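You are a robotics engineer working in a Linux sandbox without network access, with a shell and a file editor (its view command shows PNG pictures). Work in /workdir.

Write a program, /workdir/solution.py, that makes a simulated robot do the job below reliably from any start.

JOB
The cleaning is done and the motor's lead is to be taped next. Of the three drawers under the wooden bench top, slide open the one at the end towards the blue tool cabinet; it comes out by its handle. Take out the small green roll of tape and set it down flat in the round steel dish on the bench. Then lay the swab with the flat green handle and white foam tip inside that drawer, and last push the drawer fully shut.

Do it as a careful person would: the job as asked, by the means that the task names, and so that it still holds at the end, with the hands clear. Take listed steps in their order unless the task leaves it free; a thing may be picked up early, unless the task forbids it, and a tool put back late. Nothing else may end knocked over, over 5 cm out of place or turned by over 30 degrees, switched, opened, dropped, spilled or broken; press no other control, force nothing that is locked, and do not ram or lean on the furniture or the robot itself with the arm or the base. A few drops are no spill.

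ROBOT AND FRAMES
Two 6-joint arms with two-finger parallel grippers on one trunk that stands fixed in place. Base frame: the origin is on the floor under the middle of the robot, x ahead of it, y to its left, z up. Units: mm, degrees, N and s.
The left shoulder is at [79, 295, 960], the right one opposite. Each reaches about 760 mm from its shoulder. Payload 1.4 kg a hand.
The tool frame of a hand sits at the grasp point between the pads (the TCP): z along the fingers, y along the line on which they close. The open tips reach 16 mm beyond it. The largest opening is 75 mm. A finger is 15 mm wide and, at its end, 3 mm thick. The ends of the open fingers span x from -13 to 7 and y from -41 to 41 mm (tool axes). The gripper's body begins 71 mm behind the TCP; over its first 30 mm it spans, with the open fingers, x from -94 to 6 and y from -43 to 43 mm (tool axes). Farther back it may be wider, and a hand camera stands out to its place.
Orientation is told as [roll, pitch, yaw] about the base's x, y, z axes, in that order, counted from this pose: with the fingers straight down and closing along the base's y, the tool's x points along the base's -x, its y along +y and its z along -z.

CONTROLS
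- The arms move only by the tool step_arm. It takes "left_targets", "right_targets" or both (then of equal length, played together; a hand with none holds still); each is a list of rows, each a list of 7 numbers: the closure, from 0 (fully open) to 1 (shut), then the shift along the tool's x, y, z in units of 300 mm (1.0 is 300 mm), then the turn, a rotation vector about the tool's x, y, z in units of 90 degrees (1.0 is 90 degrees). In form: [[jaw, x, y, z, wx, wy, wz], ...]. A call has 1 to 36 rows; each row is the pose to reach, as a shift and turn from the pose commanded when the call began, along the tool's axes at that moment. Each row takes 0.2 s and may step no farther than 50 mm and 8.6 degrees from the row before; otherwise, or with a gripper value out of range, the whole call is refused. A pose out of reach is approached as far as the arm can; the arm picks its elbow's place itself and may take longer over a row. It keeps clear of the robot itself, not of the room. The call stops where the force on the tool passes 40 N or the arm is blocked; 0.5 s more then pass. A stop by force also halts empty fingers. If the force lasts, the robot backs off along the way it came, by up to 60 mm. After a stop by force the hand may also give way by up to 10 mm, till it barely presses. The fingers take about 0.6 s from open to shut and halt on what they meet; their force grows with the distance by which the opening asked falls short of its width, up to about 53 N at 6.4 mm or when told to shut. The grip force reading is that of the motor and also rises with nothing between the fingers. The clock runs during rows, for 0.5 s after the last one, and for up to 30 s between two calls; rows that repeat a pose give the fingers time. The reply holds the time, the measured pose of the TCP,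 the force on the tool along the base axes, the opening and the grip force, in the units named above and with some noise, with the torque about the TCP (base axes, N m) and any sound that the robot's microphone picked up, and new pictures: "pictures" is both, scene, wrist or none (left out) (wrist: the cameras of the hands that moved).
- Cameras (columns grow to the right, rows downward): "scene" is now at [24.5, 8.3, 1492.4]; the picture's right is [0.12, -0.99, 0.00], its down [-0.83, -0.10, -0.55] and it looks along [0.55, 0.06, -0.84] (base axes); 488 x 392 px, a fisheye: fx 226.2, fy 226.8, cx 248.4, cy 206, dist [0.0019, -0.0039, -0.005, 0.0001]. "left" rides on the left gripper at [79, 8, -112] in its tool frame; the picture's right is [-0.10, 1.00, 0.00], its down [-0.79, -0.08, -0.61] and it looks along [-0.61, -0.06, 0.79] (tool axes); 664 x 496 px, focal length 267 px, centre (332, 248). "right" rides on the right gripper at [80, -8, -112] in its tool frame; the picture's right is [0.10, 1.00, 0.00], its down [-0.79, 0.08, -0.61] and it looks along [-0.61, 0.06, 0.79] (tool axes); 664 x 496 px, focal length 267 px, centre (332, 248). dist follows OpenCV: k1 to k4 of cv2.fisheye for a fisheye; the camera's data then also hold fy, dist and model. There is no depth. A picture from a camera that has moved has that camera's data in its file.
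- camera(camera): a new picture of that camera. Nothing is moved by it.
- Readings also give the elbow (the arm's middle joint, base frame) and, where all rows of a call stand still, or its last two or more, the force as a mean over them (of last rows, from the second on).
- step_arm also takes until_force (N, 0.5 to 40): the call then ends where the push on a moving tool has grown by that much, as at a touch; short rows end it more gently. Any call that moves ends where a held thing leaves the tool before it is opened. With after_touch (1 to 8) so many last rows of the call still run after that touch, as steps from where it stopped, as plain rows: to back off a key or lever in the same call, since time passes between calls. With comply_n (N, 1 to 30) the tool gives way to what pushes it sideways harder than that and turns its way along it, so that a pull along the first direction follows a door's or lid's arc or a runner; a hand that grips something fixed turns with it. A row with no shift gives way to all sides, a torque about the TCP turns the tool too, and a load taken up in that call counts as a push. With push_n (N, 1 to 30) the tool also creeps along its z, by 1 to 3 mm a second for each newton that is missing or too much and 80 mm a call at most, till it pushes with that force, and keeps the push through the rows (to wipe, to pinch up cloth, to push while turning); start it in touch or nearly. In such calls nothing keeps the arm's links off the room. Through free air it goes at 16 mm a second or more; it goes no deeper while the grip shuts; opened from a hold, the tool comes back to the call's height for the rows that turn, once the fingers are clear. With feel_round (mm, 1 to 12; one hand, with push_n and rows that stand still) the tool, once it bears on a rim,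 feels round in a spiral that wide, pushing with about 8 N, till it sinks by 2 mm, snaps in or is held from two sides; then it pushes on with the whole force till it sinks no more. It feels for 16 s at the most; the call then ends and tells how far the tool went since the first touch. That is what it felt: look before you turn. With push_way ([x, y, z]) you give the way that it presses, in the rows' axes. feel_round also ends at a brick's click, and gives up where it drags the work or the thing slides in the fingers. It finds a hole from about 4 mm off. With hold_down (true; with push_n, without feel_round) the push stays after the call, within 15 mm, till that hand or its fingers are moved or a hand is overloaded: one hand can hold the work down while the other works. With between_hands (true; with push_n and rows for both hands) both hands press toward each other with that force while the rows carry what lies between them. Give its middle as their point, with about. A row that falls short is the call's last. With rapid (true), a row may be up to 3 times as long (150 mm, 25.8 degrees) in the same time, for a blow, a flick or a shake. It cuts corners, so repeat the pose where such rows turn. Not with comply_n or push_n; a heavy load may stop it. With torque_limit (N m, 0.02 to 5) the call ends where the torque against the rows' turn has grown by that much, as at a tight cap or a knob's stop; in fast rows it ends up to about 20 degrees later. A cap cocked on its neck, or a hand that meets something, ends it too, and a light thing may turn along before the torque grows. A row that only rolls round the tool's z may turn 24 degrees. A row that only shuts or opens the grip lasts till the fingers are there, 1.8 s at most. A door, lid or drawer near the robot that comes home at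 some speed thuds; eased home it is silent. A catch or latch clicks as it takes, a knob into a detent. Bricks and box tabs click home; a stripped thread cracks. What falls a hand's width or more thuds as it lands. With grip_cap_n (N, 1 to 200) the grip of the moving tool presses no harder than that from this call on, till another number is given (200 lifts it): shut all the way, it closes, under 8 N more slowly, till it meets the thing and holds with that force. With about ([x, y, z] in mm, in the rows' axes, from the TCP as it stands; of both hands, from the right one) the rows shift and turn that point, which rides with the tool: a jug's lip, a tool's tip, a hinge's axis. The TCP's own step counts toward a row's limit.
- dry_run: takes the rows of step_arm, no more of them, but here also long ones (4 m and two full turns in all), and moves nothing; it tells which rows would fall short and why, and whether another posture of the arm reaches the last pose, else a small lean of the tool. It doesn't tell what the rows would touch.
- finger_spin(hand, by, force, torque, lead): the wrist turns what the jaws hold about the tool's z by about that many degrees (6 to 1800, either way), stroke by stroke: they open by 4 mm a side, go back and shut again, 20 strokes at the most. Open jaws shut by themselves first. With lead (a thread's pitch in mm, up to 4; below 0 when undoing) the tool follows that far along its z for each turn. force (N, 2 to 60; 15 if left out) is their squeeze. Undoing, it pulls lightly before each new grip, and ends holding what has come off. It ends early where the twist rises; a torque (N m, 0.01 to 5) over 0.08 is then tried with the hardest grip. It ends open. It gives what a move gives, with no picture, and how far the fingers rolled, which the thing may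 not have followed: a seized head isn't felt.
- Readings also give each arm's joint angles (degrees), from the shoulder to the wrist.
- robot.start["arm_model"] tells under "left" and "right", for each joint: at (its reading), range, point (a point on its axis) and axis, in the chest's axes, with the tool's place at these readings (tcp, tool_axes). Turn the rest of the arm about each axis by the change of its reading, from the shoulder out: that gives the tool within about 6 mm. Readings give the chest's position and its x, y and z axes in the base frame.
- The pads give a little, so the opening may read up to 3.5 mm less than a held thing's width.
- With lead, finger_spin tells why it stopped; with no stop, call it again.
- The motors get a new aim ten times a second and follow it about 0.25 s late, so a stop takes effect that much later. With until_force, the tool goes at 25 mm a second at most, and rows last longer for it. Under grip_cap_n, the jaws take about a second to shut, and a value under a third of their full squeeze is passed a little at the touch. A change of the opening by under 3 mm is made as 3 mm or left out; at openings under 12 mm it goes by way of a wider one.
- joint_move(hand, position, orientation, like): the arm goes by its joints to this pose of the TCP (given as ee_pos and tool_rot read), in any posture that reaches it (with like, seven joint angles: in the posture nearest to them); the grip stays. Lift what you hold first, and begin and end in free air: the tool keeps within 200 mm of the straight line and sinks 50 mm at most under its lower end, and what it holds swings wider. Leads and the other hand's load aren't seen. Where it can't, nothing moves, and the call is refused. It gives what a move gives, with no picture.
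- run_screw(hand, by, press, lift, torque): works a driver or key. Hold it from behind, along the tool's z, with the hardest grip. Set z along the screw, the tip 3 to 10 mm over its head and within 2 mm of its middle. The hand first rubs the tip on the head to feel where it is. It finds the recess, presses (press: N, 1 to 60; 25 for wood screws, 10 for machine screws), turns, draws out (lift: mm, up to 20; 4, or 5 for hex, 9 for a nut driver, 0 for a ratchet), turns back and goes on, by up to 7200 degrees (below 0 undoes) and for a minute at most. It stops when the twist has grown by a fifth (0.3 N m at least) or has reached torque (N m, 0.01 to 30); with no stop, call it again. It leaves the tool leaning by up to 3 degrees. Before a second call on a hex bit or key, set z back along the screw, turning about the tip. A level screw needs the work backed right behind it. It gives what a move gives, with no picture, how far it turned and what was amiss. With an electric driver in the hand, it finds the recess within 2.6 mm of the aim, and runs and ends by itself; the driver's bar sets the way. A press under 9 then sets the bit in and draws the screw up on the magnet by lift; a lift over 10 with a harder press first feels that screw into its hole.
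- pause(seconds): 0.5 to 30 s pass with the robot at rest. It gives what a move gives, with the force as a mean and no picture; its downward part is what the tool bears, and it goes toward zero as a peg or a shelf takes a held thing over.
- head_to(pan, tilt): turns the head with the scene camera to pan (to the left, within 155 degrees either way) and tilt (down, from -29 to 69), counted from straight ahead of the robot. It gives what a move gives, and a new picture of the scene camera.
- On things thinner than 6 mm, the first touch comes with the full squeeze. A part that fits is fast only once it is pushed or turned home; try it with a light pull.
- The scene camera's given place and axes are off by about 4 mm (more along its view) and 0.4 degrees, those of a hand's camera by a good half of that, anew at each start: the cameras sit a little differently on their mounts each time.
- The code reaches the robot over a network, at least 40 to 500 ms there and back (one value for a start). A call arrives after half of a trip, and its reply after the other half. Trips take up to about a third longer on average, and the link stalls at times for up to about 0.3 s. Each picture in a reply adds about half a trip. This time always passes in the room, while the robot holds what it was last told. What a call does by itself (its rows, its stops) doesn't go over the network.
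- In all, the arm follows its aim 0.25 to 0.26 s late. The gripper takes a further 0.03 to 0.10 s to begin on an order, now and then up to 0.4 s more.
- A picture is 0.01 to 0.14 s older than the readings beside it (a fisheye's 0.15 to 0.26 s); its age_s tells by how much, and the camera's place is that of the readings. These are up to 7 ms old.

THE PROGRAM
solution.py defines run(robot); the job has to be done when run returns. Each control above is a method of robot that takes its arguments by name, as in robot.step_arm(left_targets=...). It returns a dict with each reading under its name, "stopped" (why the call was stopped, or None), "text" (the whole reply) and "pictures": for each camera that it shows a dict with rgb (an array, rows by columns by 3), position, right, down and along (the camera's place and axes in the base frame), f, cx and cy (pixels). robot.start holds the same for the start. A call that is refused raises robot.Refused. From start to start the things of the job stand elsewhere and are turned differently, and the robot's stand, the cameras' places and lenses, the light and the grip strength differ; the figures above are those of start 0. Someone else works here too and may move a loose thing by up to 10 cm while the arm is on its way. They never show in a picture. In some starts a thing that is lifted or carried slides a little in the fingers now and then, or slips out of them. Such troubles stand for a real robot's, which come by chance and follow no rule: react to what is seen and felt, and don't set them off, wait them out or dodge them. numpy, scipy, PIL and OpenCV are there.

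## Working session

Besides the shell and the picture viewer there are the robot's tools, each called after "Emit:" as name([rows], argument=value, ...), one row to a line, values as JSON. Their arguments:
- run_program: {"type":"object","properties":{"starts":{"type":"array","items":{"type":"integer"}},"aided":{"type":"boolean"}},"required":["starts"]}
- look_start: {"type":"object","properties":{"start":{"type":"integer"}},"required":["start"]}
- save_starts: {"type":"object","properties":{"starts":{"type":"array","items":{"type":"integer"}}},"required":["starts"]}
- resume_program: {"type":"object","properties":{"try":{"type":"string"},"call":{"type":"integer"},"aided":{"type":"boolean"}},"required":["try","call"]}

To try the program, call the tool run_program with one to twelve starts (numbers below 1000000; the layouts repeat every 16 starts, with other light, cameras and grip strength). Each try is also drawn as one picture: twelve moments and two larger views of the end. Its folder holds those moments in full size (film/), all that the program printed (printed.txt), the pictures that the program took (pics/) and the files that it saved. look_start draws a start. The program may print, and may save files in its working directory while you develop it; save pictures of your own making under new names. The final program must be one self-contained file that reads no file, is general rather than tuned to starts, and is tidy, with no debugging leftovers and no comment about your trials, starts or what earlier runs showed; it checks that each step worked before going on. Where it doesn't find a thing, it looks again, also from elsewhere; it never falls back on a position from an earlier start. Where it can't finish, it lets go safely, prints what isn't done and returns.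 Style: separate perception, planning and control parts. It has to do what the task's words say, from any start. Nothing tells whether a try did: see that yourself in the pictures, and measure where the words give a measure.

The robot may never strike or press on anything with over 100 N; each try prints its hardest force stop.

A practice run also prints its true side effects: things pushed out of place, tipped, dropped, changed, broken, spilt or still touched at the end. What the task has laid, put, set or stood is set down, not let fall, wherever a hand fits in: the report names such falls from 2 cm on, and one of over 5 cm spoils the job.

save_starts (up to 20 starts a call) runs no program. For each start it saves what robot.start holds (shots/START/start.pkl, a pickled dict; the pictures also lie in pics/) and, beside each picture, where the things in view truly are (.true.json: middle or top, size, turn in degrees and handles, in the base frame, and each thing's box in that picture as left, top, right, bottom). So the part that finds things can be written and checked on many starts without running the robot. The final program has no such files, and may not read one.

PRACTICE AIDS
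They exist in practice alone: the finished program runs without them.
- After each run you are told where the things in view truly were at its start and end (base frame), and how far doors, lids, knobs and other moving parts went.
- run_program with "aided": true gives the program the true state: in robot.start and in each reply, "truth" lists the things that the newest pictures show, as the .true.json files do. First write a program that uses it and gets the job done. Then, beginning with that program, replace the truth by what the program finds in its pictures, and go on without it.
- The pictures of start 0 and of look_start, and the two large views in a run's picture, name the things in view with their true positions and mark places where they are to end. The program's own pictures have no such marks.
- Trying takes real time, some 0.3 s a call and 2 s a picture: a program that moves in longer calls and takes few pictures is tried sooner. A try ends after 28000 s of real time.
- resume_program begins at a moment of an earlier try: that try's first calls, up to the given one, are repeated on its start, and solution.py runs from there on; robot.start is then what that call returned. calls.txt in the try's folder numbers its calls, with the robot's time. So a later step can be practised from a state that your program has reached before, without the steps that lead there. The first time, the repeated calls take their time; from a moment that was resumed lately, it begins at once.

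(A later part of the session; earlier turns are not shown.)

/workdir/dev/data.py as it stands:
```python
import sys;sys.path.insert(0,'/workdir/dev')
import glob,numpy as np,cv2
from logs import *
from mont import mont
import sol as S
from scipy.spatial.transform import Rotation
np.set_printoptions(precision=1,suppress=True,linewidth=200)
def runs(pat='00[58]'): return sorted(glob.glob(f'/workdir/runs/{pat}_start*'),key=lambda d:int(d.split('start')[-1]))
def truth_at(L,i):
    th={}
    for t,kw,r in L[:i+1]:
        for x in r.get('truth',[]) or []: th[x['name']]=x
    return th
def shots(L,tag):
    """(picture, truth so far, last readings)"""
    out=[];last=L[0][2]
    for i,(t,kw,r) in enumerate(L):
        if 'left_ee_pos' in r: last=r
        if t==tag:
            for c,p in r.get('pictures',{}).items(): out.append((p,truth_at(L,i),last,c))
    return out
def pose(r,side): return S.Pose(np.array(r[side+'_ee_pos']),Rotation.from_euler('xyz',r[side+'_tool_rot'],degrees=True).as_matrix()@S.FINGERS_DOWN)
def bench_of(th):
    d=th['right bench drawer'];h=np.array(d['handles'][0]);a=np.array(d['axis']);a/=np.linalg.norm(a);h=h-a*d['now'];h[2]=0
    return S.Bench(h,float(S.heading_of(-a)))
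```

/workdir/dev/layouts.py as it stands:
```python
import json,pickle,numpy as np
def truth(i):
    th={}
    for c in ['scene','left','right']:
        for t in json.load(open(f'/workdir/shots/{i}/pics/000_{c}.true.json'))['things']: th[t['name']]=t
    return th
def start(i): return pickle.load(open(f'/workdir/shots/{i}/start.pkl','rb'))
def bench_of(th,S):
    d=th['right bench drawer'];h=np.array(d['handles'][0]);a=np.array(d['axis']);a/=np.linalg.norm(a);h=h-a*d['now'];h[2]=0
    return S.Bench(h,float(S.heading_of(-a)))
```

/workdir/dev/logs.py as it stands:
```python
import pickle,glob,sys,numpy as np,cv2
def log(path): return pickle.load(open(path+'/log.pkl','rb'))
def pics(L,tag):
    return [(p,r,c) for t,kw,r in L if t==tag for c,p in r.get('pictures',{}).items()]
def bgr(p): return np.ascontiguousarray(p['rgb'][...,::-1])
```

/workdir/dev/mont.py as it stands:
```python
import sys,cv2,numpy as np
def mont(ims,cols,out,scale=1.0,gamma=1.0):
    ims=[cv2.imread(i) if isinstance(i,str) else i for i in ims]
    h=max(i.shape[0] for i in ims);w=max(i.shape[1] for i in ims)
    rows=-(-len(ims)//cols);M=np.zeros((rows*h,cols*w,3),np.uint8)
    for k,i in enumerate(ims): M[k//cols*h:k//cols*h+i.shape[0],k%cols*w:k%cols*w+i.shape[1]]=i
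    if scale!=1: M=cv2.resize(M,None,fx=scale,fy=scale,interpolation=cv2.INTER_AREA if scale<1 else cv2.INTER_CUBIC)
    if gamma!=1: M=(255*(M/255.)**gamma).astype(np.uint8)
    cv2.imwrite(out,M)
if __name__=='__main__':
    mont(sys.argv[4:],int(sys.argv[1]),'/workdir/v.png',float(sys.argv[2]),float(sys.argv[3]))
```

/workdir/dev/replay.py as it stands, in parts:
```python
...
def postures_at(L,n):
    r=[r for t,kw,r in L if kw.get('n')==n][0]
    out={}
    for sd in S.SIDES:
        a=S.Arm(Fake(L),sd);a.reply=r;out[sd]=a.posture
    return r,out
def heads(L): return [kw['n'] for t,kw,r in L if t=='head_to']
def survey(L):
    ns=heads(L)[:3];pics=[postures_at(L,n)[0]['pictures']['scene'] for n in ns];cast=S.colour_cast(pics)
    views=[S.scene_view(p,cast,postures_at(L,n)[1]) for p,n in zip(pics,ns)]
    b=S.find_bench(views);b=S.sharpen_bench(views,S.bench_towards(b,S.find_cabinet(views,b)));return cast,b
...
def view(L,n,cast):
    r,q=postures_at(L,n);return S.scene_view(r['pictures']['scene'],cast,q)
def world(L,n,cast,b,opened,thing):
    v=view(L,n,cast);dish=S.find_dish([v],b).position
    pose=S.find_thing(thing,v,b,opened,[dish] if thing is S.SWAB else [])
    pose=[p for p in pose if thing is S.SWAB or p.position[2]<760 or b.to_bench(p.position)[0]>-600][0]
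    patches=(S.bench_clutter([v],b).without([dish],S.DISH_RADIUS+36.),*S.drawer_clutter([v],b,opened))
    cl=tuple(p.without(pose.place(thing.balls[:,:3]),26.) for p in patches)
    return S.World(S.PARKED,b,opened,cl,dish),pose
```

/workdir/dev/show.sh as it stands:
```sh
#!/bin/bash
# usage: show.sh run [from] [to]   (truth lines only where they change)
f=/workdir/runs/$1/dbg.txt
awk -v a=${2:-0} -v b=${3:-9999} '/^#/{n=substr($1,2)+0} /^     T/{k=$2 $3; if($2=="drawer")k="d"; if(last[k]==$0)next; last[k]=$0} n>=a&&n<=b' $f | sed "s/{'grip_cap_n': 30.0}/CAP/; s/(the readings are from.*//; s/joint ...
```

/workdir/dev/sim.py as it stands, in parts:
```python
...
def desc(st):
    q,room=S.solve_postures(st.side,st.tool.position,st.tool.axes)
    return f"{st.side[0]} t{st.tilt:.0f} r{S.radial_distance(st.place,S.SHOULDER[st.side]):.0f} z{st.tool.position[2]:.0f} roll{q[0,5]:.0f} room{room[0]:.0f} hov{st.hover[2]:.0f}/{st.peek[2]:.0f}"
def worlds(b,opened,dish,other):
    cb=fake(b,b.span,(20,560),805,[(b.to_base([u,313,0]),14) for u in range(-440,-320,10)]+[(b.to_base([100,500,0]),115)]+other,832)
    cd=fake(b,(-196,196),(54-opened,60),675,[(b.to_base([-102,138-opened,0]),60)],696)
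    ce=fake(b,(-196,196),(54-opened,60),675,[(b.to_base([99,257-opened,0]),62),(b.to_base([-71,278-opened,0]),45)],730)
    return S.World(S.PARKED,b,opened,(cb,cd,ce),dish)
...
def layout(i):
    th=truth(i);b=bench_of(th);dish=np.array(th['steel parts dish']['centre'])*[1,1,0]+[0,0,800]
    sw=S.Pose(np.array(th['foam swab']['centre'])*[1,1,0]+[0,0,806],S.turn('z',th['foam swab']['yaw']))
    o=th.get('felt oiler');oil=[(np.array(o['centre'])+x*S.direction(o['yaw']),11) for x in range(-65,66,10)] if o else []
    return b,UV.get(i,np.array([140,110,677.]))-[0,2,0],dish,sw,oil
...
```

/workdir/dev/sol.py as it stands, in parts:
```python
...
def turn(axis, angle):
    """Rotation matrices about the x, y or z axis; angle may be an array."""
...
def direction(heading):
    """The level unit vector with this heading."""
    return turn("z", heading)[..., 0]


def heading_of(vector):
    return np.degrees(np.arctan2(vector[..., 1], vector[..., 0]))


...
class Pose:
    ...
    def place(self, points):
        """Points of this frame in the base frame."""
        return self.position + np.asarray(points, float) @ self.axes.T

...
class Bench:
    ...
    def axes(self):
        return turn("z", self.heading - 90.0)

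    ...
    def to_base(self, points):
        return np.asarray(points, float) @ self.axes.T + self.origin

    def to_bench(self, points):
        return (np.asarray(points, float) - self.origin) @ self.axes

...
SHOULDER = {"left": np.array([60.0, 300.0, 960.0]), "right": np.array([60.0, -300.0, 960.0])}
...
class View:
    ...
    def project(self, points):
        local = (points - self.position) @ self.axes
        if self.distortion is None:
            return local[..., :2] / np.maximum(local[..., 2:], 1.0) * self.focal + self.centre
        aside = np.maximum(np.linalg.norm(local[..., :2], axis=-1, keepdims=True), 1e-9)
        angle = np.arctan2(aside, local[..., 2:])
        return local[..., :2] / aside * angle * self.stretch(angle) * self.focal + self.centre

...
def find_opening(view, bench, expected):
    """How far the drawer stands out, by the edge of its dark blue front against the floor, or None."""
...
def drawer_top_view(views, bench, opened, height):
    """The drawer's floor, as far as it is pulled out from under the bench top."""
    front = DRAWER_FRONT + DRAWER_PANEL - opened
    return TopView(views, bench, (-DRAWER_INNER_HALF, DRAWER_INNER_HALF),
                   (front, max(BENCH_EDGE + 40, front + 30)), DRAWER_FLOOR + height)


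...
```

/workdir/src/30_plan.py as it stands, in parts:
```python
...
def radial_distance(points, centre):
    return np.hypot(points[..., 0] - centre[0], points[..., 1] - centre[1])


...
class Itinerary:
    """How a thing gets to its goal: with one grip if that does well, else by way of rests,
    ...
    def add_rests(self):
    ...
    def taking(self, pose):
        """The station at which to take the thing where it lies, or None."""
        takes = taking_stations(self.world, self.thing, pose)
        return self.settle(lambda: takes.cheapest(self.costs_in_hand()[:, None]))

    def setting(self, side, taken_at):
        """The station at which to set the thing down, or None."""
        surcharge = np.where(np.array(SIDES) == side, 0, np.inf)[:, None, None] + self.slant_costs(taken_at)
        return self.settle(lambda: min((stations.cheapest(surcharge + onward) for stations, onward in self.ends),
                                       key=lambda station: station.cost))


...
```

```bash
cd /workdir && dev/show.sh 018_start103 168 290 | grep -v "   fit\|T swab\|T tape\|T dish" | cut -c1-150 | head -90
```

```text
#168 t=390.8 l n=2 p=[538.6 85.6 685.6] F=[4.4 -2.5 4.2] o=11.2 g=26.3   
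#169 t=391.9 l n=2 p=[537.6 83.0 685.0] F=[-2.4 1.2 5.4] o=11.2 g=25.9   
LOWERED 0.25
#170 t=392.8 l n=1 p=[538.3 83.2 686.4] F=[4.0 -1.7 0.2] o=11.2 g=26.1   
#171 t=394.6 l n=3 p=[538.1 83.7 686.4] F=[-4.1 1.6 0.8] o=23.1 g=0.0 CAP  
#172 t=395.9 l n=3 p=[530.8 87.1 717.4] F=[2.2 -1.7 -1.6] o=23.1 g=0.1   
#173 t=398.0 l n=7 p=[546.0 80.4 801.5] F=[-3.2 3.2 -1.5] o=23.1 g=0.1   
#174 t=406.1 l n=36 p=[-123.8 519.9 1003.1] F=[-4.9 5.8 2.8] o=23.1 g=0.1   
#175 head_to {'pan': 10.214237191239206 'tilt': 55.0} 
OPENED 322.69
LOCATED swab [543.5  89.2 673.5] -155.31 [689.8 349.8 800. ]
#176 t=418.0 l n=29 p=[593.1 332.0 1015.8] F=[6.1 -1.2 2.1] o=75.0 g=0.1   
#177 t=423.7 l n=25 p=[420.8 -188.5 743.6] F=[-1.6 4.8 3.9] o=75.0 g=0.0   
#178 t=424.8 l n=2 p=[418.2 -175.8 716.4] F=[-1.0 0.1 2.6] o=75.0 g=0.0   
#179 camera {'camera': 'left'} 
HANDLE [5.9 6.6 3.6] [-3.   1.4  0.7]
#180 t=428.2 l n=2 p=[425.3 -171.1 714.7] F=[-0.9 1.7 0.1] o=45.2 g=0.0   
#181 t=429.4 l n=2 p=[424.8 -177.6 726.1] F=[1.3 0.7 -2.2] o=45.2 g=0.1   
#182 t=430.6 l n=2 p=[427.0 -174.8 725.1] F=[1.4 -4.1 -0.9] o=45.2 g=0.0   
#183 t=431.8 l n=2 p=[446.1 -179.7 717.6] F=[-4.1 8.6 4.5] o=45.2 g=0.0   
#184 t=434.1 l n=8 p=[468.0 -184.2 712.2] F=[-4.0 7.0 4.1] o=45.2 g=0.0 {'until_force': 16.0}  
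#185 t=436.8 l n=3 p=[467.2 -184.5 707.3] F=[-1.0 0.4 1.1] o=10.1 g=28.4 CAP  
     T drawer 322.4
#186 t=439.1 l n=8 p=[537.6 -114.7 706.3] F=[2.1 -8.1 -5.9] o=10.1 g=28.6   
     T drawer 225.4
#187 t=441.4 l n=8 p=[612.2 -38.9 704.1] F=[-1.4 -2.6 0.0] o=10.0 g=28.5   
     T drawer 119.9
#188 t=443.2 l n=5 p=[664.4 13.9 703.7] F=[-8.9 2.2 3.7] o=10.1 g=28.7   
     T drawer 46.3
#189 t=445.1 l n=36 p=[667.2 15.9 704.3] F=[3.1 -2.8 -1.2] o=10.1 g=28.8 {'until_force': 15.0} stopped in row 6 (left hand): the force on the tool cha
     T drawer 40.9
#190 t=447.3 l n=36 p=[667.9 16.4 704.0] F=[-0.3 0.2 0.3] o=10.0 g=27.7 {'until_force': 18.0} stopped in row 8 (left hand): the force on the tool chan
     T drawer 40.7
#191 t=448.2 l n=1 p=[667.9 16.4 704.0] F=[-1.0 0.2 0.4] o=10.0 g=28.0   
#192 t=449.8 l n=3 p=[668.0 16.8 703.9] F=[-1.4 1.6 0.9] o=43.9 g=0.0 CAP  
SETBACK the drawer is still ajar
#193 t=451.3 l n=4 p=[631.4 23.3 720.5] F=[5.2 -3.6 -4.4] o=43.9 g=0.0   
#194 t=458.7 l n=30 p=[152.9 571.6 1009.7] F=[0.3 1.2 -0.5] o=43.9 g=0.1   
#195 t=461.2 l n=9 p=[-118.3 519.4 1010.3] F=[1.4 -1.2 -1.7] o=43.9 g=0.1   
#196 t=467.4 r n=22 p=[328.5 -208.8 1002.2] F=[-2.1 -1.1 -1.5] o=73.2 g=0.0   
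#197 t=471.7 r n=18 p=[613.5 -2.8 749.4] F=[-5.2 -1.5 2.2] o=73.2 g=0.0   
#198 t=472.8 r n=2 p=[608.3 -7.9 732.3] F=[1.7 1.6 -2.0] o=73.2 g=0.1   
#199 camera {'camera': 'right'} 
HANDLE [  8.4  11.1 -11.7] [-1.8  1.8  0.6]
#200 t=476.8 r n=3 p=[642.3 4.5 711.8] F=[-0.8 -0.5 2.8] o=44.2 g=0.1   
#201 t=477.8 r n=1 p=[639.2 1.9 707.8] F=[3.9 3.3 -4.8] o=44.2 g=0.0   
#202 t=478.9 r n=2 p=[656.9 18.7 707.9] F=[-6.0 -3.5 4.9] o=44.2 g=0.1   
#203 t=479.8 r n=1 p=[655.6 13.9 701.8] F=[2.2 1.9 0.3] o=44.2 g=0.0   
#204 t=482.5 r n=10 p=[674.3 25.8 692.8] F=[-4.7 -3.4 4.2] o=44.2 g=0.0 {'until_force': 16.0}  
#205 t=485.4 r n=3 p=[674.4 25.5 691.2] F=[-4.9 -1.5 3.5] o=9.0 g=27.3 CAP  
#206 t=486.6 r n=2 p=[685.8 42.2 683.8] F=[-0.3 -1.2 0.9] o=9.0 g=26.8   
     T drawer 18.2
#207 t=487.5 r n=1 p=[690.4 45.0 691.4] F=[5.9 2.7 0.1] o=8.8 g=27.6   
     T drawer 18.3
#208 t=489.0 r n=3 p=[689.3 44.6 688.9] F=[-2.8 -1.9 2.2] o=43.9 g=0.1 CAP  
#209 t=490.5 r n=4 p=[650.9 21.1 693.3] F=[3.4 1.5 -4.1] o=43.9 g=0.0   
     T drawer 22.7
#210 t=499.9 r n=29 p=[305.5 -569.9 1133.7] F=[0.1 -1.2 0.1] o=43.9 g=0.1   
#211 t=503.6 r n=15 p=[-116.9 -517.8 1004.6] F=[-0.6 -0.1 0.0] o=43.9 g=0.1   
#212 t=509.1 r n=22 p=[328.6 -207.7 1003.8] F=[-0.1 -0.9 0.0] o=74.9 g=0.1   
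#213 t=513.5 r n=18 p=[644.8 12.9 755.4] F=[-2.7 -1.4 1.4] o=74.9 g=0.1   
#214 t=514.6 r n=2 p=[639.9 5.8 736.5] F=[0.4 0.9 3.2] o=74.9 g=0.0   
#215 camera {'camera': 'right'} 
HANDLE [  9.6 -10.9 -11.1] [-1.   1.6  1.1]
SHUT 22.22
SETBACK the drawer is still ajar
#216 t=526.1 r n=27 p=[330.0 -547.4 1143.7] F=[0.6 1.2 -2.2] o=74.9 g=0.2   
#217 t=530.0 r n=16 p=[-118.7 -518.6 1004.4] F=[0.8 -0.2 0.6] o=74.9 g=0.1   
#218 t=536.2 r n=21 p=[336.8 -233.1 1003.6] F=[-2.9 -1.9 -2.1] o=74.9 g=0.0   
#219 t=540.7 r n=19 p=[638.0 -6.4 753.7] F=[-0.8 -1.1 2.5] o=74.9 g=0.0   
#220 t=541.8 r n=2 p=[634.9 -16.3 734.8] F=[-4.3 0.0 4.8] o=74.9 g=0.1   
#221 camera {'camera': 'right'} 
HANDLE [ 8.9  8.9 -9.2] [-0.6  1.9  0.8]
#222 t=544.9 r n=3 p=[660.2 10.6 715.4] F=[-9.8 -6.1 6.2] o=51.0 g=0.0   
#223 t=546.3 r n=1 p=[659.1 6.3 712.7] F=[4.3 2.9 -2.4] o=43.0 g=0.1   
#224 t=547.4 r n=2 p=[670.0 24.2 706.2] F=[-10.7 -5.4 6.0] o=43.0 g=0.0   
#225 t=548.3 r n=1 p=[671.7 21.1 706.7] F=[2.3 1.1 0.0] o=43.0 g=0.1   
#226 t=550.5 r n=11 p=[676.6 27.3 702.5] F=[5.9 2.7 -3.6] o=43.0 g=0.2 {'until_force': 16.0} stopped in row 7 (right hand): the force on the tool chan
#227 t=552.5 r n=6 p=[681.4 39.4 701.2] F=[-13.0 -6.8 6.5] o=43.0 g=0.1 {'until_force': 20.0}  
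#228 t=555.4 r n=3 p=[679.3 37.9 695.3] F=[-8.6 -4.6 3.6] o=9.9 g=29.9 CAP  
     T drawer 22.6
#229 t=556.3 r n=1 p=[683.4 44.2 688.0] F=[-13.7 -7.1 6.9] o=9.9 g=30.5   
     T drawer 11.9
#230 t=557.2 r n=1 p=[687.4 45.6 695.5] F=[2.3 0.7 -0.1] o=9.9 g=30.0   
     T drawer 12.1
#231 t=558.8 r n=3 p=[685.7 44.9 692.8] F=[3.2 2.2 -2.4] o=43.9 g=0.0 CAP  
#232 t=560.3 r n=4 p=[660.2 11.9 708.7] F=[4.4 2.7 -5.1] o=43.9 g=0.1   
     T drawer 13.2
#233 t=569.2 r n=27 p=[334.1 -533.4 1146.4] F=[-1.5 1.0 -0.7] o=43.9 g=0.0   
#234 t=573.2 r n=16 p=[-119.5 -521.4 1005.6] F=[3.1 3.2 -1.8] o=43.9 g=0.1   
```

```bash
cd /workdir/dev && cat > t15.py <<'E'
from data import *
import glob
N=0
for d in sorted(glob.glob('/workdir/runs/0*_start*'),key=lambda d:int(d.split('start')[1])):
    try: L=log(d)
    except Exception: continue
    last={};N+=1;held=False
    for i,(t,kw,r) in enumerate(L):
        for x in r.get('truth',[]) or []:
            if x['name'] in('insulating tape','foam swab','steel parts dish'):
                c=np.array(x['centre']);p=last.get(x['name'])
                if p is not None and abs(c[2]-p[0][2])<2 and np.linalg.norm(c-p[0])>25 and (c[2]>790 and c[2]<816 or False):
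                    rr=lambda c:min(S.radial_distance(c,b) for b in S.SHOULDER.values())
                    r3=lambda c:min(np.linalg.norm(c-[79,s*295,960]) for s in(1,-1))
                    print(d[14:],'L',int(d.split('start')[1])%16,x['name'],p[0],'->',c,f"d{np.linalg.norm(c-p[0]):.0f} r {rr(p[0]):.0f}->{rr(c):.0f} r3 {r3(p[0]):.0f}->{r3(c):.0f} |xy| {np.hypot(*p[0][:2]):.0f}->{np.hypot(*c[:2]):.0f} yaw {p[1]}->{x.get('yaw')} #{p[2]}-{kw.get('n')}")
                last[x['name']]=(c,x.get('yaw'),kw.get('n'))
print(N)
E
python t15.py
```

```text
Traceback (most recent call last):
  File "/workdir/dev/t15.py", line 8, in <module>
    for i,(t,kw,r) in enumerate(L):
          ^^^^^^^^
ValueError: not enough values to unpack (expected 3, got 2)
```

```bash
cd /workdir/dev && cat > t16.py <<'E'
from replay import *
from sim import desc
ims=[]
for run,k in (('018_start119',-1),('018_start103',-2)):
    L=log('/workdir/runs/'+run);cast,b=survey(L);hs=heads(L);print(hs);n=hs[k]
    op=S.find_opening(view(L,n,cast),b,320.)
    W,P=world(L,n,cast,b,op,S.SWAB);I=S.Itinerary(W,S.SWAB);t=I.taking(P);p=I.setting(t.side,t.tilt)
    print(n,op,desc(t),'>',desc(p),b.to_bench(p.place),p.cost)
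    top=S.drawer_top_view([view(L,n,cast)],b,op,8.);im=cv2.cvtColor(np.uint8(np.clip(np.nan_to_num(np.exp(top.light))*2.5,0,255)),cv2.COLOR_GRAY2BGR);im0=im.copy()
    im[W.clutter[1].covered,1]=255;im[W.clutter[2].covered,2]=255
    for x in np.linspace(-60,60,30):
        u,v,_=b.to_bench(p.place+x*S.direction(S.heading_of(p.tool.axes[:,1])-90));im[int((v-top.v[0,0])/3),int((u-top.u[0,0])/3)]=(255,0,0)
    ims+=[cv2.resize(x[::-1],(520,440),interpolation=cv2.INTER_NEAREST) for x in (im0,im)]
    pic=postures_at(L,n)[0]['pictures']['scene'];c=view(L,n,cast).project(b.to_base([0,-100,700])).astype(int)
    ims.append(cv2.resize((255*(bgr(pic)[c[1]-66:c[1]+66,c[0]-78:c[0]+78]/255.)**.6).astype(np.uint8),(520,440),interpolation=cv2.INTER_CUBIC))
mont(ims,3,'/workdir/v.png',1)
E
python t16.py
```

```text
[5, 6, 7, 30, 44, 82, 116]
116 326.0 l t20 r546 z817 roll-41 room14 hov70/27 > l t15 r537 z685 roll-36 room16 hov110/27 [-145.   -59.   673.5] 77.35243689104432
[5, 6, 7, 24, 39, 73, 92, 126, 175]
126 322.0 l t20 r528 z817 roll-47 room28 hov70/27 > l t20 r523 z685 roll-54 room39 hov90/27 [-130.   -70.   673.5] 37.55151775686103
```

View /workdir/v.png

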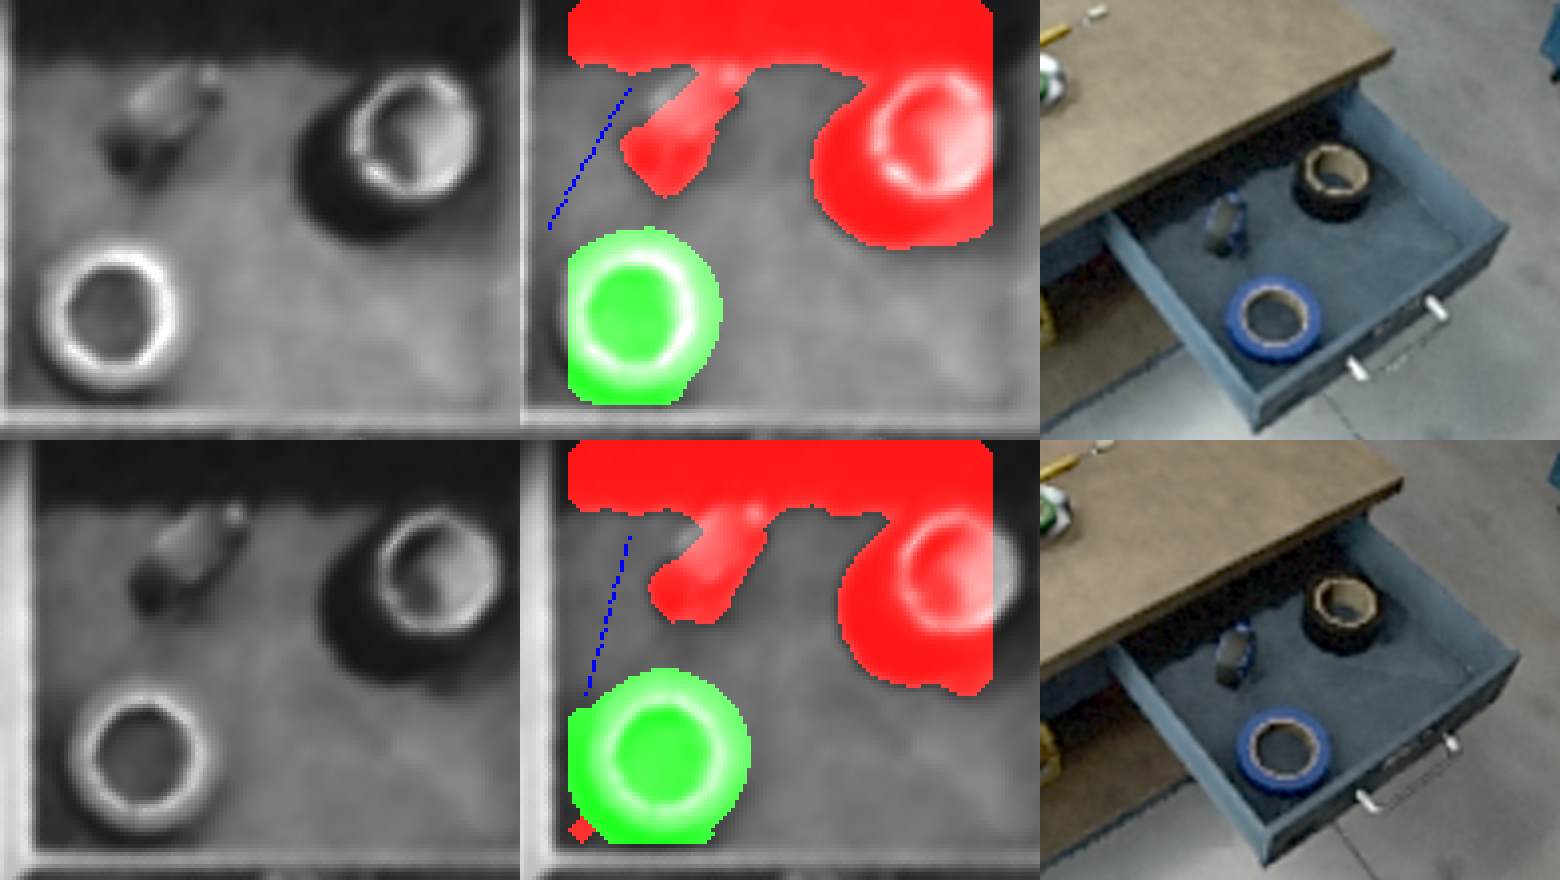

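```bash
cd /workdir/dev && sed -i "s/    last={};N+=1/    if len(L[0])!=3: continue\n    last={};N+=1/" t15.py && python t15.py
```

```text
007_start3 L 3 steel parts dish [668. 384. 813.] -> [701. 363. 813.] d39 r 614->644 r3 614->643 |xy| 771->789 yaw -54.0->-54.0 #14-15
008_start18 L 2 steel parts dish [660. -36. 813.] -> [ 684. -131.  813.] d98 r 656->646 r3 653->644 |xy| 661->696 yaw -147.0->-144.0 #24-25
008_start25 L 9 steel parts dish [725. 167. 813.] -> [720. 249. 813.] d82 r 678->662 r3 675->659 |xy| 744->762 yaw 41.0->40.0 #25-26
012_start35 L 3 foam swab [430. 235. 806.] -> [486. 226. 806.] d57 r 376->432 r3 388->441 |xy| 490->536 yaw 114.0->112.0 #81-82
014_start56 L 8 insulating tape [ 579. -303.  809.] -> [ 605. -314.  810.] d28 r 519->545 r3 522->547 |xy| 653->682 yaw 95.0->96.0 #70-71
014_start57 L 9 foam swab [525. 237. 806.] -> [555. 162. 806.] d81 r 469->514 r3 475->518 |xy| 576->578 yaw 153.0->157.0 #84-85
016_start60 L 12 foam swab [ 528. -110.  806.] -> [477. -59. 806.] d72 r 505->482 r3 509->488 |xy| 539->481 yaw -138.0->-153.0 #68-69
017_start72 L 8 foam swab [ 515. -187.  806.] -> [ 522. -250.  806.] d63 r 469->465 r3 475->471 |xy| 548->579 yaw -83.0->-83.0 #111-112
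018_start104 L 8 foam swab [ 515. -187.  806.] -> [ 486. -244.  806.] d64 r 469->430 r3 475->438 |xy| 548->544 yaw -83.0->-83.0 #89-90
018_start107 L 11 foam swab [627. -16. 806.] -> [703.  -2. 806.] d77 r 634->709 r3 634->706 |xy| 627->703 yaw -133.0->-125.0 #96-97
76
```

```bash
cd /workdir && cat > dev/t17.py <<'E'
from sim import *
rng=np.random.default_rng(int(sys.argv[1]));bad=tot=0
for i in map(int,sys.argv[2:]):
    b,tape,dish,swab,oiler=layout(i);W=worlds(b,300.,dish,oiler);I=S.Itinerary(W,S.SWAB);I.add_rests();out=[]
    rng=np.random.default_rng(i)
    while len(out)<24:
        P=S.Pose(swab.position+rng.uniform(55,100)*S.direction(rng.uniform(0,360)),S.turn('z',rng.uniform(-15,15))@swab.axes)
        ends=P.place([[x,0,0] for x in (-60,-30,0,30,60)])
        if b.to_bench(ends)[:,1].min()<25 or S.radial_distance(ends,dish).min()<70: continue
        t=I.taking(P);out.append(t.cost if t else np.inf)
    out=np.array(out);bad+=np.isinf(out).sum();tot+=len(out)
    print(i,'fail',np.isinf(out).sum(),'costs',np.sort(out[np.isfinite(out)])[[0,-3,-2,-1]].round(),flush=True)
print(bad,tot)
E
cd dev; (OMP_NUM_THREADS=1 python t17.py 0 0 1 2 3 4 5 6 7 > /tmp/simA.txt & OMP_NUM_THREADS=1 python t17.py 0 8 9 10 11 12 13 14 15 > /tmp/simB.txt; wait); cat /tmp/simA.txt /tmp/simB.txt; cd ..; dev/show.sh 018_start107 94 105 | cut -c1-170
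```

```text
0 fail 0 costs [7. 8. 8. 8.]
1 fail 0 costs [ 3.  8. 11. 11.]
2 fail 0 costs [ 4. 11. 12. 12.]
3 fail 0 costs [13. 13. 13. 13.]
4 fail 10 costs [ 9. 22. 27. 41.]
5 fail 1 costs [ 5.  7. 19. 24.]
6 fail 0 costs [ 4.  5.  9. 11.]
7 fail 0 costs [40. 55. 57. 58.]
11 192
8 fail 0 costs [ 4. 21. 22. 22.]
9 fail 0 costs [38. 42. 42. 42.]
10 fail 2 costs [ 8. 44. 45. 45.]
11 fail 5 costs [ 7. 45. 47. 47.]
12 fail 0 costs [10. 12. 12. 12.]
13 fail 0 costs [5. 8. 8. 8.]
14 fail 0 costs [ 4. 11. 12. 12.]
15 fail 0 costs [ 3. 16. 18. 19.]
7 192
#94 t=264.4 r n=22 p=[331.6 -218.3 1004.3] F=[4.8 0.9 2.5] o=35.0 g=0.2   
#95 t=267.8 r n=12 p=[606.0 -20.3 908.6] F=[-9.3 -3.3 -0.9] o=35.0 g=0.1   
#96 camera {'camera': 'right'} 
   fit swab_outline 0.68 0.95 [-0.2 -0.9 -0.6 -0.1 -0.3  0.1  0.   0.  -0.7]
SEEN swab [621.6 -11.1 811.5] -132.66 [-0.6 -3.3 -2.1]
#97 t=272.8 r n=5 p=[611.6 -18.2 838.2] F=[-2.3 -1.5 1.9] o=35.0 g=0.0   
     T swab [703.0 -2.0 806.0] -125.0 1
#98 t=274.4 r n=3 p=[618.4 -15.1 853.1] F=[8.7 3.9 -1.5] o=35.0 g=0.1   
     T swab [723.0 2.0 806.0] -125.0 1
#99 t=275.7 r n=2 p=[618.5 -17.3 852.6] F=[-6.8 -3.8 -0.7] o=35.0 g=0.1   
#100 camera {'camera': 'right'} 
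   fit swab_outline -1.0 0.0 [ 0.1  0.9 -0.  -0.7 -1.2  0.3  0.   0.   0.6]
   fit swab_outline 0.01 0.18 [ 0.6 -0.9 -2.8 -0.1 -0.6  1.1  0.3 -0.5 -3.5]
SETBACK the swab is not where it was
#101 t=279.5 r n=4 p=[604.1 -31.5 889.8] F=[-0.1 1.3 -1.2] o=35.0 g=0.0   
#102 t=289.3 r n=30 p=[-0.9 -601.1 1015.7] F=[0.0 -0.6 0.3] o=35.0 g=0.1   
#103 t=291.4 r n=5 p=[-120.5 -521.3 1002.3] F=[2.5 2.6 -2.3] o=35.0 g=0.0   
#104 head_to {'pan': 2.61530449914401 'tilt': 55.0} 
OPENED 295.58
LOCATED swab [711.8  16.7 806. ] -124.34 [ 671.8 -133.9  800. ]
SETBACK no arm can take the swab to its place
#105 head_to {'pan': 2.61530449914401 'tilt': 55.0} 
OPENED 295.58
LOCATED swab [711.7  16.5 806. ] -124.34 [ 672.1 -133.8  800. ]
SETBACK no arm can take the swab to its place
```

```bash
cd /workdir && wc -l src/*.py dev/*.py && cat dev/build.sh && cat src/10_base.py
```

```text
   292 src/10_base.py
   709 src/20_perception.py
   624 src/30_plan.py
   173 src/50_control.py
   447 src/60_job.py
    31 dev/c1.py
    39 dev/c2.py
    38 dev/cam.py
    25 dev/data.py
     3 dev/ed.py
    17 dev/harness.py
    50 dev/ik.py
    39 dev/kin.py
    10 dev/layouts.py
     5 dev/logs.py
    11 dev/mont.py
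    99 dev/newfit.py
    24 dev/p1.py
    18 dev/p10.py
    24 dev/p2.py
    24 dev/p3.py
    23 dev/p4.py
    14 dev/p5.py
    34 dev/p6.py
    12 dev/p7.py
    36 dev/p8.py
    19 dev/p9.py
    32 dev/replay.py
    55 dev/sim.py
  2248 dev/sol.py
    31 dev/spy.py
    57 dev/survey.py
    11 dev/t1.py
    12 dev/t10.py
     8 dev/t11.py
    31 dev/t12.py
     4 dev/t12b.py
     9 dev/t12c.py
    31 dev/t13.py
    11 dev/t14.py
    18 dev/t15.py
    16 dev/t16.py
    13 dev/t17.py
    11 dev/t2.py
    15 dev/t3.py
    20 dev/t4.py
    27 dev/t5.py
    22 dev/t6.py
     7 dev/t7.py
     8 dev/t7b.py
     8 dev/t8.py
    17 dev/t9.py
    11 dev/vp.py
    35 dev/x0.py
    29 dev/x1.py
    38 dev/x2.py
    13 dev/x3.py
    15 dev/x4.py
  5703 total
#!/bin/bash
cd /workdir; cat src/*.py dev/spy.py dev/harness.py > solution.py; (cat src/*.py; echo; echo 'def dbg(*a): pass'; echo 'PARKED={s:parked(s) for s in SIDES}') > dev/sol.py
"""Open the bench drawer nearest the blue cabinet, put its green tape in the steel dish,
lay the green swab in the drawer and shut it.

Parts: geometry, robot model, perception, planning, control and the job itself.
Lengths are in mm and angles in degrees, in the robot's base frame unless noted.
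"""
from contextlib import suppress
from copy import copy
from dataclasses import dataclass, field, replace
from functools import cached_property
from itertools import product, takewhile
from typing import Callable

import cv2
import numpy as np
from scipy import ndimage, optimize
from scipy.spatial.transform import Rotation

# ======================================================================================
# The furniture and the things of the job
# ======================================================================================
# Bench frame: the origin lies under the middle of the shut drawer's handle, u runs along
# the bench's front to the right of someone facing it, and v runs into the bench.

BENCH_TOP, BENCH_UNDERSIDE = 800.0, 760.0
BENCH_LENGTH, BENCH_DEPTH = 1400.0, 700.0
BENCH_EDGE = 20.0            # v of the top's front edge
BENCH_CLEAR_DEPTH = 440.0    # v beyond which tall equipment stands
DRAWER_PITCH = 421.0         # from one drawer's middle to the next
DRAWER_FRONT, DRAWER_PANEL = 36.5, 17.5
DRAWER_HALF, DRAWER_INNER_HALF = 208.0, 196.0
DRAWER_BOTTOM, DRAWER_FLOOR, DRAWER_RIM = 625.0, 667.5, 756.0
BENCH_CLUTTER_HEIGHT, DRAWER_CLUTTER_HEIGHT, ROLL_HEIGHT = 32.0, 62.0, 28.0
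HANDLE_Z, HANDLE_HALF, HANDLE_RADIUS = 705.0, 66.0, 5.5
LABEL_Z, LABEL_HALF, FRONT_LOW = 737.5, (41.0, 10.0), 659.5

TAPE_RADIUS, TAPE_CORE, TAPE_HEIGHT = 31.0, 20.0, 19.0
DISH_RADIUS, DISH_FLOOR_RADIUS, DISH_HEIGHT, DISH_FLOOR = 55.0, 49.0, 27.0, 2.0
SWAB_HALF, SWAB_NECK = 61.5, 31.5      # from its middle to its ends and to its foam tip
SWAB_WIDTH, SWAB_HEIGHT = 12.0, 10.0   # of its handle
FOAM_WIDTH, FOAM_HEIGHT = 20.0, 14.0

SIDES = ("left", "right")
UP = np.array([0.0, 0.0, 1.0])


class Setback(Exception):
    """A step did not work out."""


# ======================================================================================
# Geometry
# ======================================================================================

def unit(vector):
    vector = np.asarray(vector, float)
    return vector / np.linalg.norm(vector, axis=-1, keepdims=True)


def turn(axis, angle):
    """Rotation matrices about the x, y or z axis; angle may be an array."""
    angle = np.radians(np.asarray(angle, float))
    i = "xyz".index(axis)
    j, k = (i + 1) % 3, (i + 2) % 3
    matrix = np.zeros(angle.shape + (3, 3))
    matrix[..., i, i] = 1
    matrix[..., j, j] = matrix[..., k, k] = np.cos(angle)
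    matrix[..., k, j] = np.sin(angle)
    matrix[..., j, k] = -np.sin(angle)
    return matrix


def direction(heading):
    """The level unit vector with this heading."""
    return turn("z", heading)[..., 0]


def heading_of(vector):
    return np.degrees(np.arctan2(vector[..., 1], vector[..., 0]))


def wrap(angle, period=360.0):
    return (angle + period / 2) % period - period / 2


def rotation_vector(matrix):
    return Rotation.from_matrix(matrix).as_rotvec(degrees=True)


def rotation_matrix(vector):
    return Rotation.from_rotvec(vector, degrees=True).as_matrix()


FINGERS_DOWN = np.diag([-1.0, 1.0, -1.0])


def tool_axes(heading, tilt):
    """Fingers that close on a level line and lean from straight down towards the heading."""
    return turn("z", heading) @ turn("y", -np.asarray(tilt, float)) @ FINGERS_DOWN


@dataclass(frozen=True)
class Pose:
    position: np.ndarray
    axes: np.ndarray

    def shifted(self, shift):
        return Pose(self.position + shift, self.axes)

    def place(self, points):
        """Points of this frame in the base frame."""
        return self.position + np.asarray(points, float) @ self.axes.T

    def relative_to(self, frame):
        return Pose((self.position - frame.position) @ frame.axes, frame.axes.T @ self.axes)

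    def backed(self, distance):
        return self.shifted(-distance * self.axes[:, 2])

    def towards(self, other, fractions):
        """Positions and axes on the straight way to another pose."""
        fractions = np.asarray(fractions, float)[:, None]
        spin = rotation_vector(self.axes.T @ other.axes)
        return (self.position + fractions * (other.position - self.position),
                self.axes @ rotation_matrix(fractions * spin))

    def gap(self, other):
        """Distance and angle to another pose."""
        return (np.linalg.norm(other.position - self.position),
                np.linalg.norm(rotation_vector(self.axes.T @ other.axes)))


@dataclass(frozen=True)
class Bench:
    """Where the bench stands, told by the drawer of the job."""
    origin: np.ndarray
    heading: float      # of v
    end: int = 1        # the drawer is at the right (1) or the left (-1) end

    @property
    def axes(self):
        return turn("z", self.heading - 90.0)

    @property
    def inward(self):
        return direction(self.heading)

    @property
    def span(self):
        """u of the top's left and right ends."""
        middle = -self.end * DRAWER_PITCH
        return middle - BENCH_LENGTH / 2, middle + BENCH_LENGTH / 2

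    def to_base(self, points):
        return np.asarray(points, float) @ self.axes.T + self.origin

    def to_bench(self, points):
        return (np.asarray(points, float) - self.origin) @ self.axes

    def handle(self, opened):
        return self.to_base([0.0, -opened, HANDLE_Z])


# ======================================================================================
# Robot model
# ======================================================================================
# A posture is [azimuth, shoulder, elbow, wrist pitch, wrist yaw, roll], with the same
# senses for both arms.

SHOULDER = {"left": np.array([60.0, 300.0, 960.0]), "right": np.array([60.0, -300.0, 960.0])}
SHOULDER_OFFSET, UPPER_ARM, ELBOW_OFFSET, FOREARM, WRIST_LINK = 20.0, 264.0, 60.0, 245.0, 74.0
WRIST_TO_TCP = np.array([44.0, 0.0, 166.3])
POSTURE_MIN = np.array([-146.0, -86.0, 2.0, -86.0, -86.0, -116.0])
POSTURE_MAX = np.array([146.0, 116.0, 173.0, 86.0, 86.0, 116.0])
FULL_OPENING, FINGERTIP = 75.0, 16.0
CAMERA_AT, CAMERA_AXIS = np.array([79.0, 0.0, -112.0]), np.array([-0.61, 0.0, 0.79])
PLATE = (np.array([-90.0, -445.0, 782.0]), np.array([176.0, 445.0, 872.0]))
MAST_AT, MAST_RADIUS, STAND_RADIUS = np.array([-30.0, 0.0]), 45.0, 70.0


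def arm_frames(side, postures):
    """Joint centres, TCP and tool axes for postures (N, 6)."""
    azimuth, shoulder, elbow, pitch, yaw, roll = np.atleast_2d(postures).T
    radial = direction(azimuth)

    def along(angle):
        angle = np.radians(angle)[:, None]
        return np.sin(angle) * radial + np.cos(angle) * UP

    lean = shoulder + elbow + pitch
    joints = {"shoulder": SHOULDER[side] + SHOULDER_OFFSET * radial}
    joints["elbow"] = joints["shoulder"] + UPPER_ARM * along(shoulder)
    joints["crook"] = joints["elbow"] + ELBOW_OFFSET * along(shoulder + elbow - 90)
    joints["pitch"] = joints["crook"] + FOREARM * along(shoulder + elbow)
    joints["wrist"] = joints["pitch"] + WRIST_LINK * along(lean)
    joints["motor"] = joints["wrist"] + 55.0 * along(lean - 90)
    axes = turn("z", azimuth) @ turn("y", lean) @ turn("x", -yaw) @ turn("z", roll)
    return joints, joints["wrist"] + axes @ WRIST_TO_TCP, axes


def pose_at(side, posture):
    _, positions, axes = arm_frames(side, posture)
    return Pose(positions[0], axes[0])


def solve_postures(side, positions, axes):
    """Postures for TCP poses, and the room left to the limits (below 0: out of reach)."""
    positions = np.atleast_2d(positions)
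    axes = np.broadcast_to(axes, (len(positions), 3, 3))
    wrist = positions - axes @ WRIST_TO_TCP - SHOULDER[side]
    azimuth = heading_of(wrist)
    local = turn("z", -azimuth) @ axes
    yaw = np.degrees(np.arcsin(np.clip(local[:, 1, 2], -1, 1)))
    lean = np.degrees(np.arctan2(local[:, 0, 2], local[:, 2, 2]))
    rest = turn("x", yaw) @ turn("y", -lean) @ local
    roll = heading_of(rest[:, :, 0])
    out = (np.hypot(wrist[:, 0], wrist[:, 1]) - SHOULDER_OFFSET
           - WRIST_LINK * np.sin(np.radians(lean)))
    up = wrist[:, 2] - WRIST_LINK * np.cos(np.radians(lean))
    span, lower = np.hypot(out, up), np.hypot(FOREARM, ELBOW_OFFSET)
    bend = np.arccos(np.clip((span**2 - UPPER_ARM**2 - lower**2) / (2 * UPPER_ARM * lower), -1, 1))
    shoulder = np.degrees(np.arctan2(out, up)
                          - np.arctan2(lower * np.sin(bend), UPPER_ARM + lower * np.cos(bend)))
    elbow = np.degrees(bend + np.arctan2(ELBOW_OFFSET, FOREARM))
    postures = np.stack([azimuth, shoulder, elbow, wrap(lean - shoulder - elbow), yaw, roll], 1)
    to_limits = np.minimum(postures - POSTURE_MIN, POSTURE_MAX - postures).min(1)
    return postures, np.minimum(2.0 * to_limits, UPPER_ARM + lower - span)


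def posture_for(side, pose):
    return solve_postures(side, pose.position, pose.axes)[0][0]


def room_at(side, pose):
    return solve_postures(side, pose.position, pose.axes)[1][0]


def bounded(postures, least_elbow=21.0):
    """Within the joints' ranges, and with the elbow not quite straight."""
    least = POSTURE_MIN - 1
    least[2] = least_elbow
    return np.clip(postures, least, POSTURE_MAX + 1)


def finger_balls(opening):
    """Balls (x, y, z, radius) in the tool frame along the edges of both fingers."""
    balls = []
    for rise in (2, 7, 13, 19, 26, 34, 44, 58, 74):
        thickness = 3.0 + 0.28 * rise
        radius = 1.5 + 0.04 * rise
        front, back = 6.0 - radius, -5.0 - 0.9 * rise + radius
        outline = ((front, radius), (front, thickness - radius), (back, radius),
                   ((front + back) / 2, 0.7 * thickness - radius))
        balls += [(x, sign * (opening / 2 + y), FINGERTIP - rise, radius)
                  for x, y in outline for sign in (-1, 1)]
    return np.array(balls)


def hand_balls(side):
    """Balls in the tool frame for the gripper's body and its camera."""
    camera_y = 8.0 if side == "left" else -8.0
    balls = [(x, y, -86.0, 18.0) for x in (-78, -44, -10) for y in (-32, 0, 32)]
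    balls += [(-44.0, 0.0, z, 34.0) for z in (-112, -138)]
    balls += [(x, camera_y, -122.0, 11.0) for x in (5, 25, 45, 62)]
    balls += [(80.0, camera_y, -114.0, 17.0)]
    return np.array(balls)


def arm_balls(joints):
    """Centres (N, M, 3) and radii of balls along the links; the upper arm comes first."""
    links = (("shoulder", "elbow", 6, 38.0), ("crook", "pitch", 7, 34.0),
             ("pitch", "motor", 2, 40.0), ("wrist", "motor", 2, 34.0))
    centres, radii = [], []
    for start, end, count, radius in links:
        share = np.linspace(0, 1, count)[:, None]
        centres.append(joints[start][:, None] * (1 - share) + joints[end][:, None] * share)
        radii += [radius] * count
    return np.concatenate(centres, 1), np.array(radii)


def place_balls(balls, positions, axes):
    return positions[:, None] + balls[:, :3] @ np.swapaxes(axes, 1, 2), balls[:, 3]


def body_balls(side, posture, opening=FULL_OPENING):
    """All balls of one arm in one posture."""
    joints, position, axes = arm_frames(side, posture)
    links, link_radii = arm_balls(joints)
    tool = np.vstack([hand_balls(side), finger_balls(opening)])
    hand, hand_radii = place_balls(tool, position, axes)
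    return np.vstack([links[0], hand[0]]), np.concatenate([link_radii, hand_radii])
```

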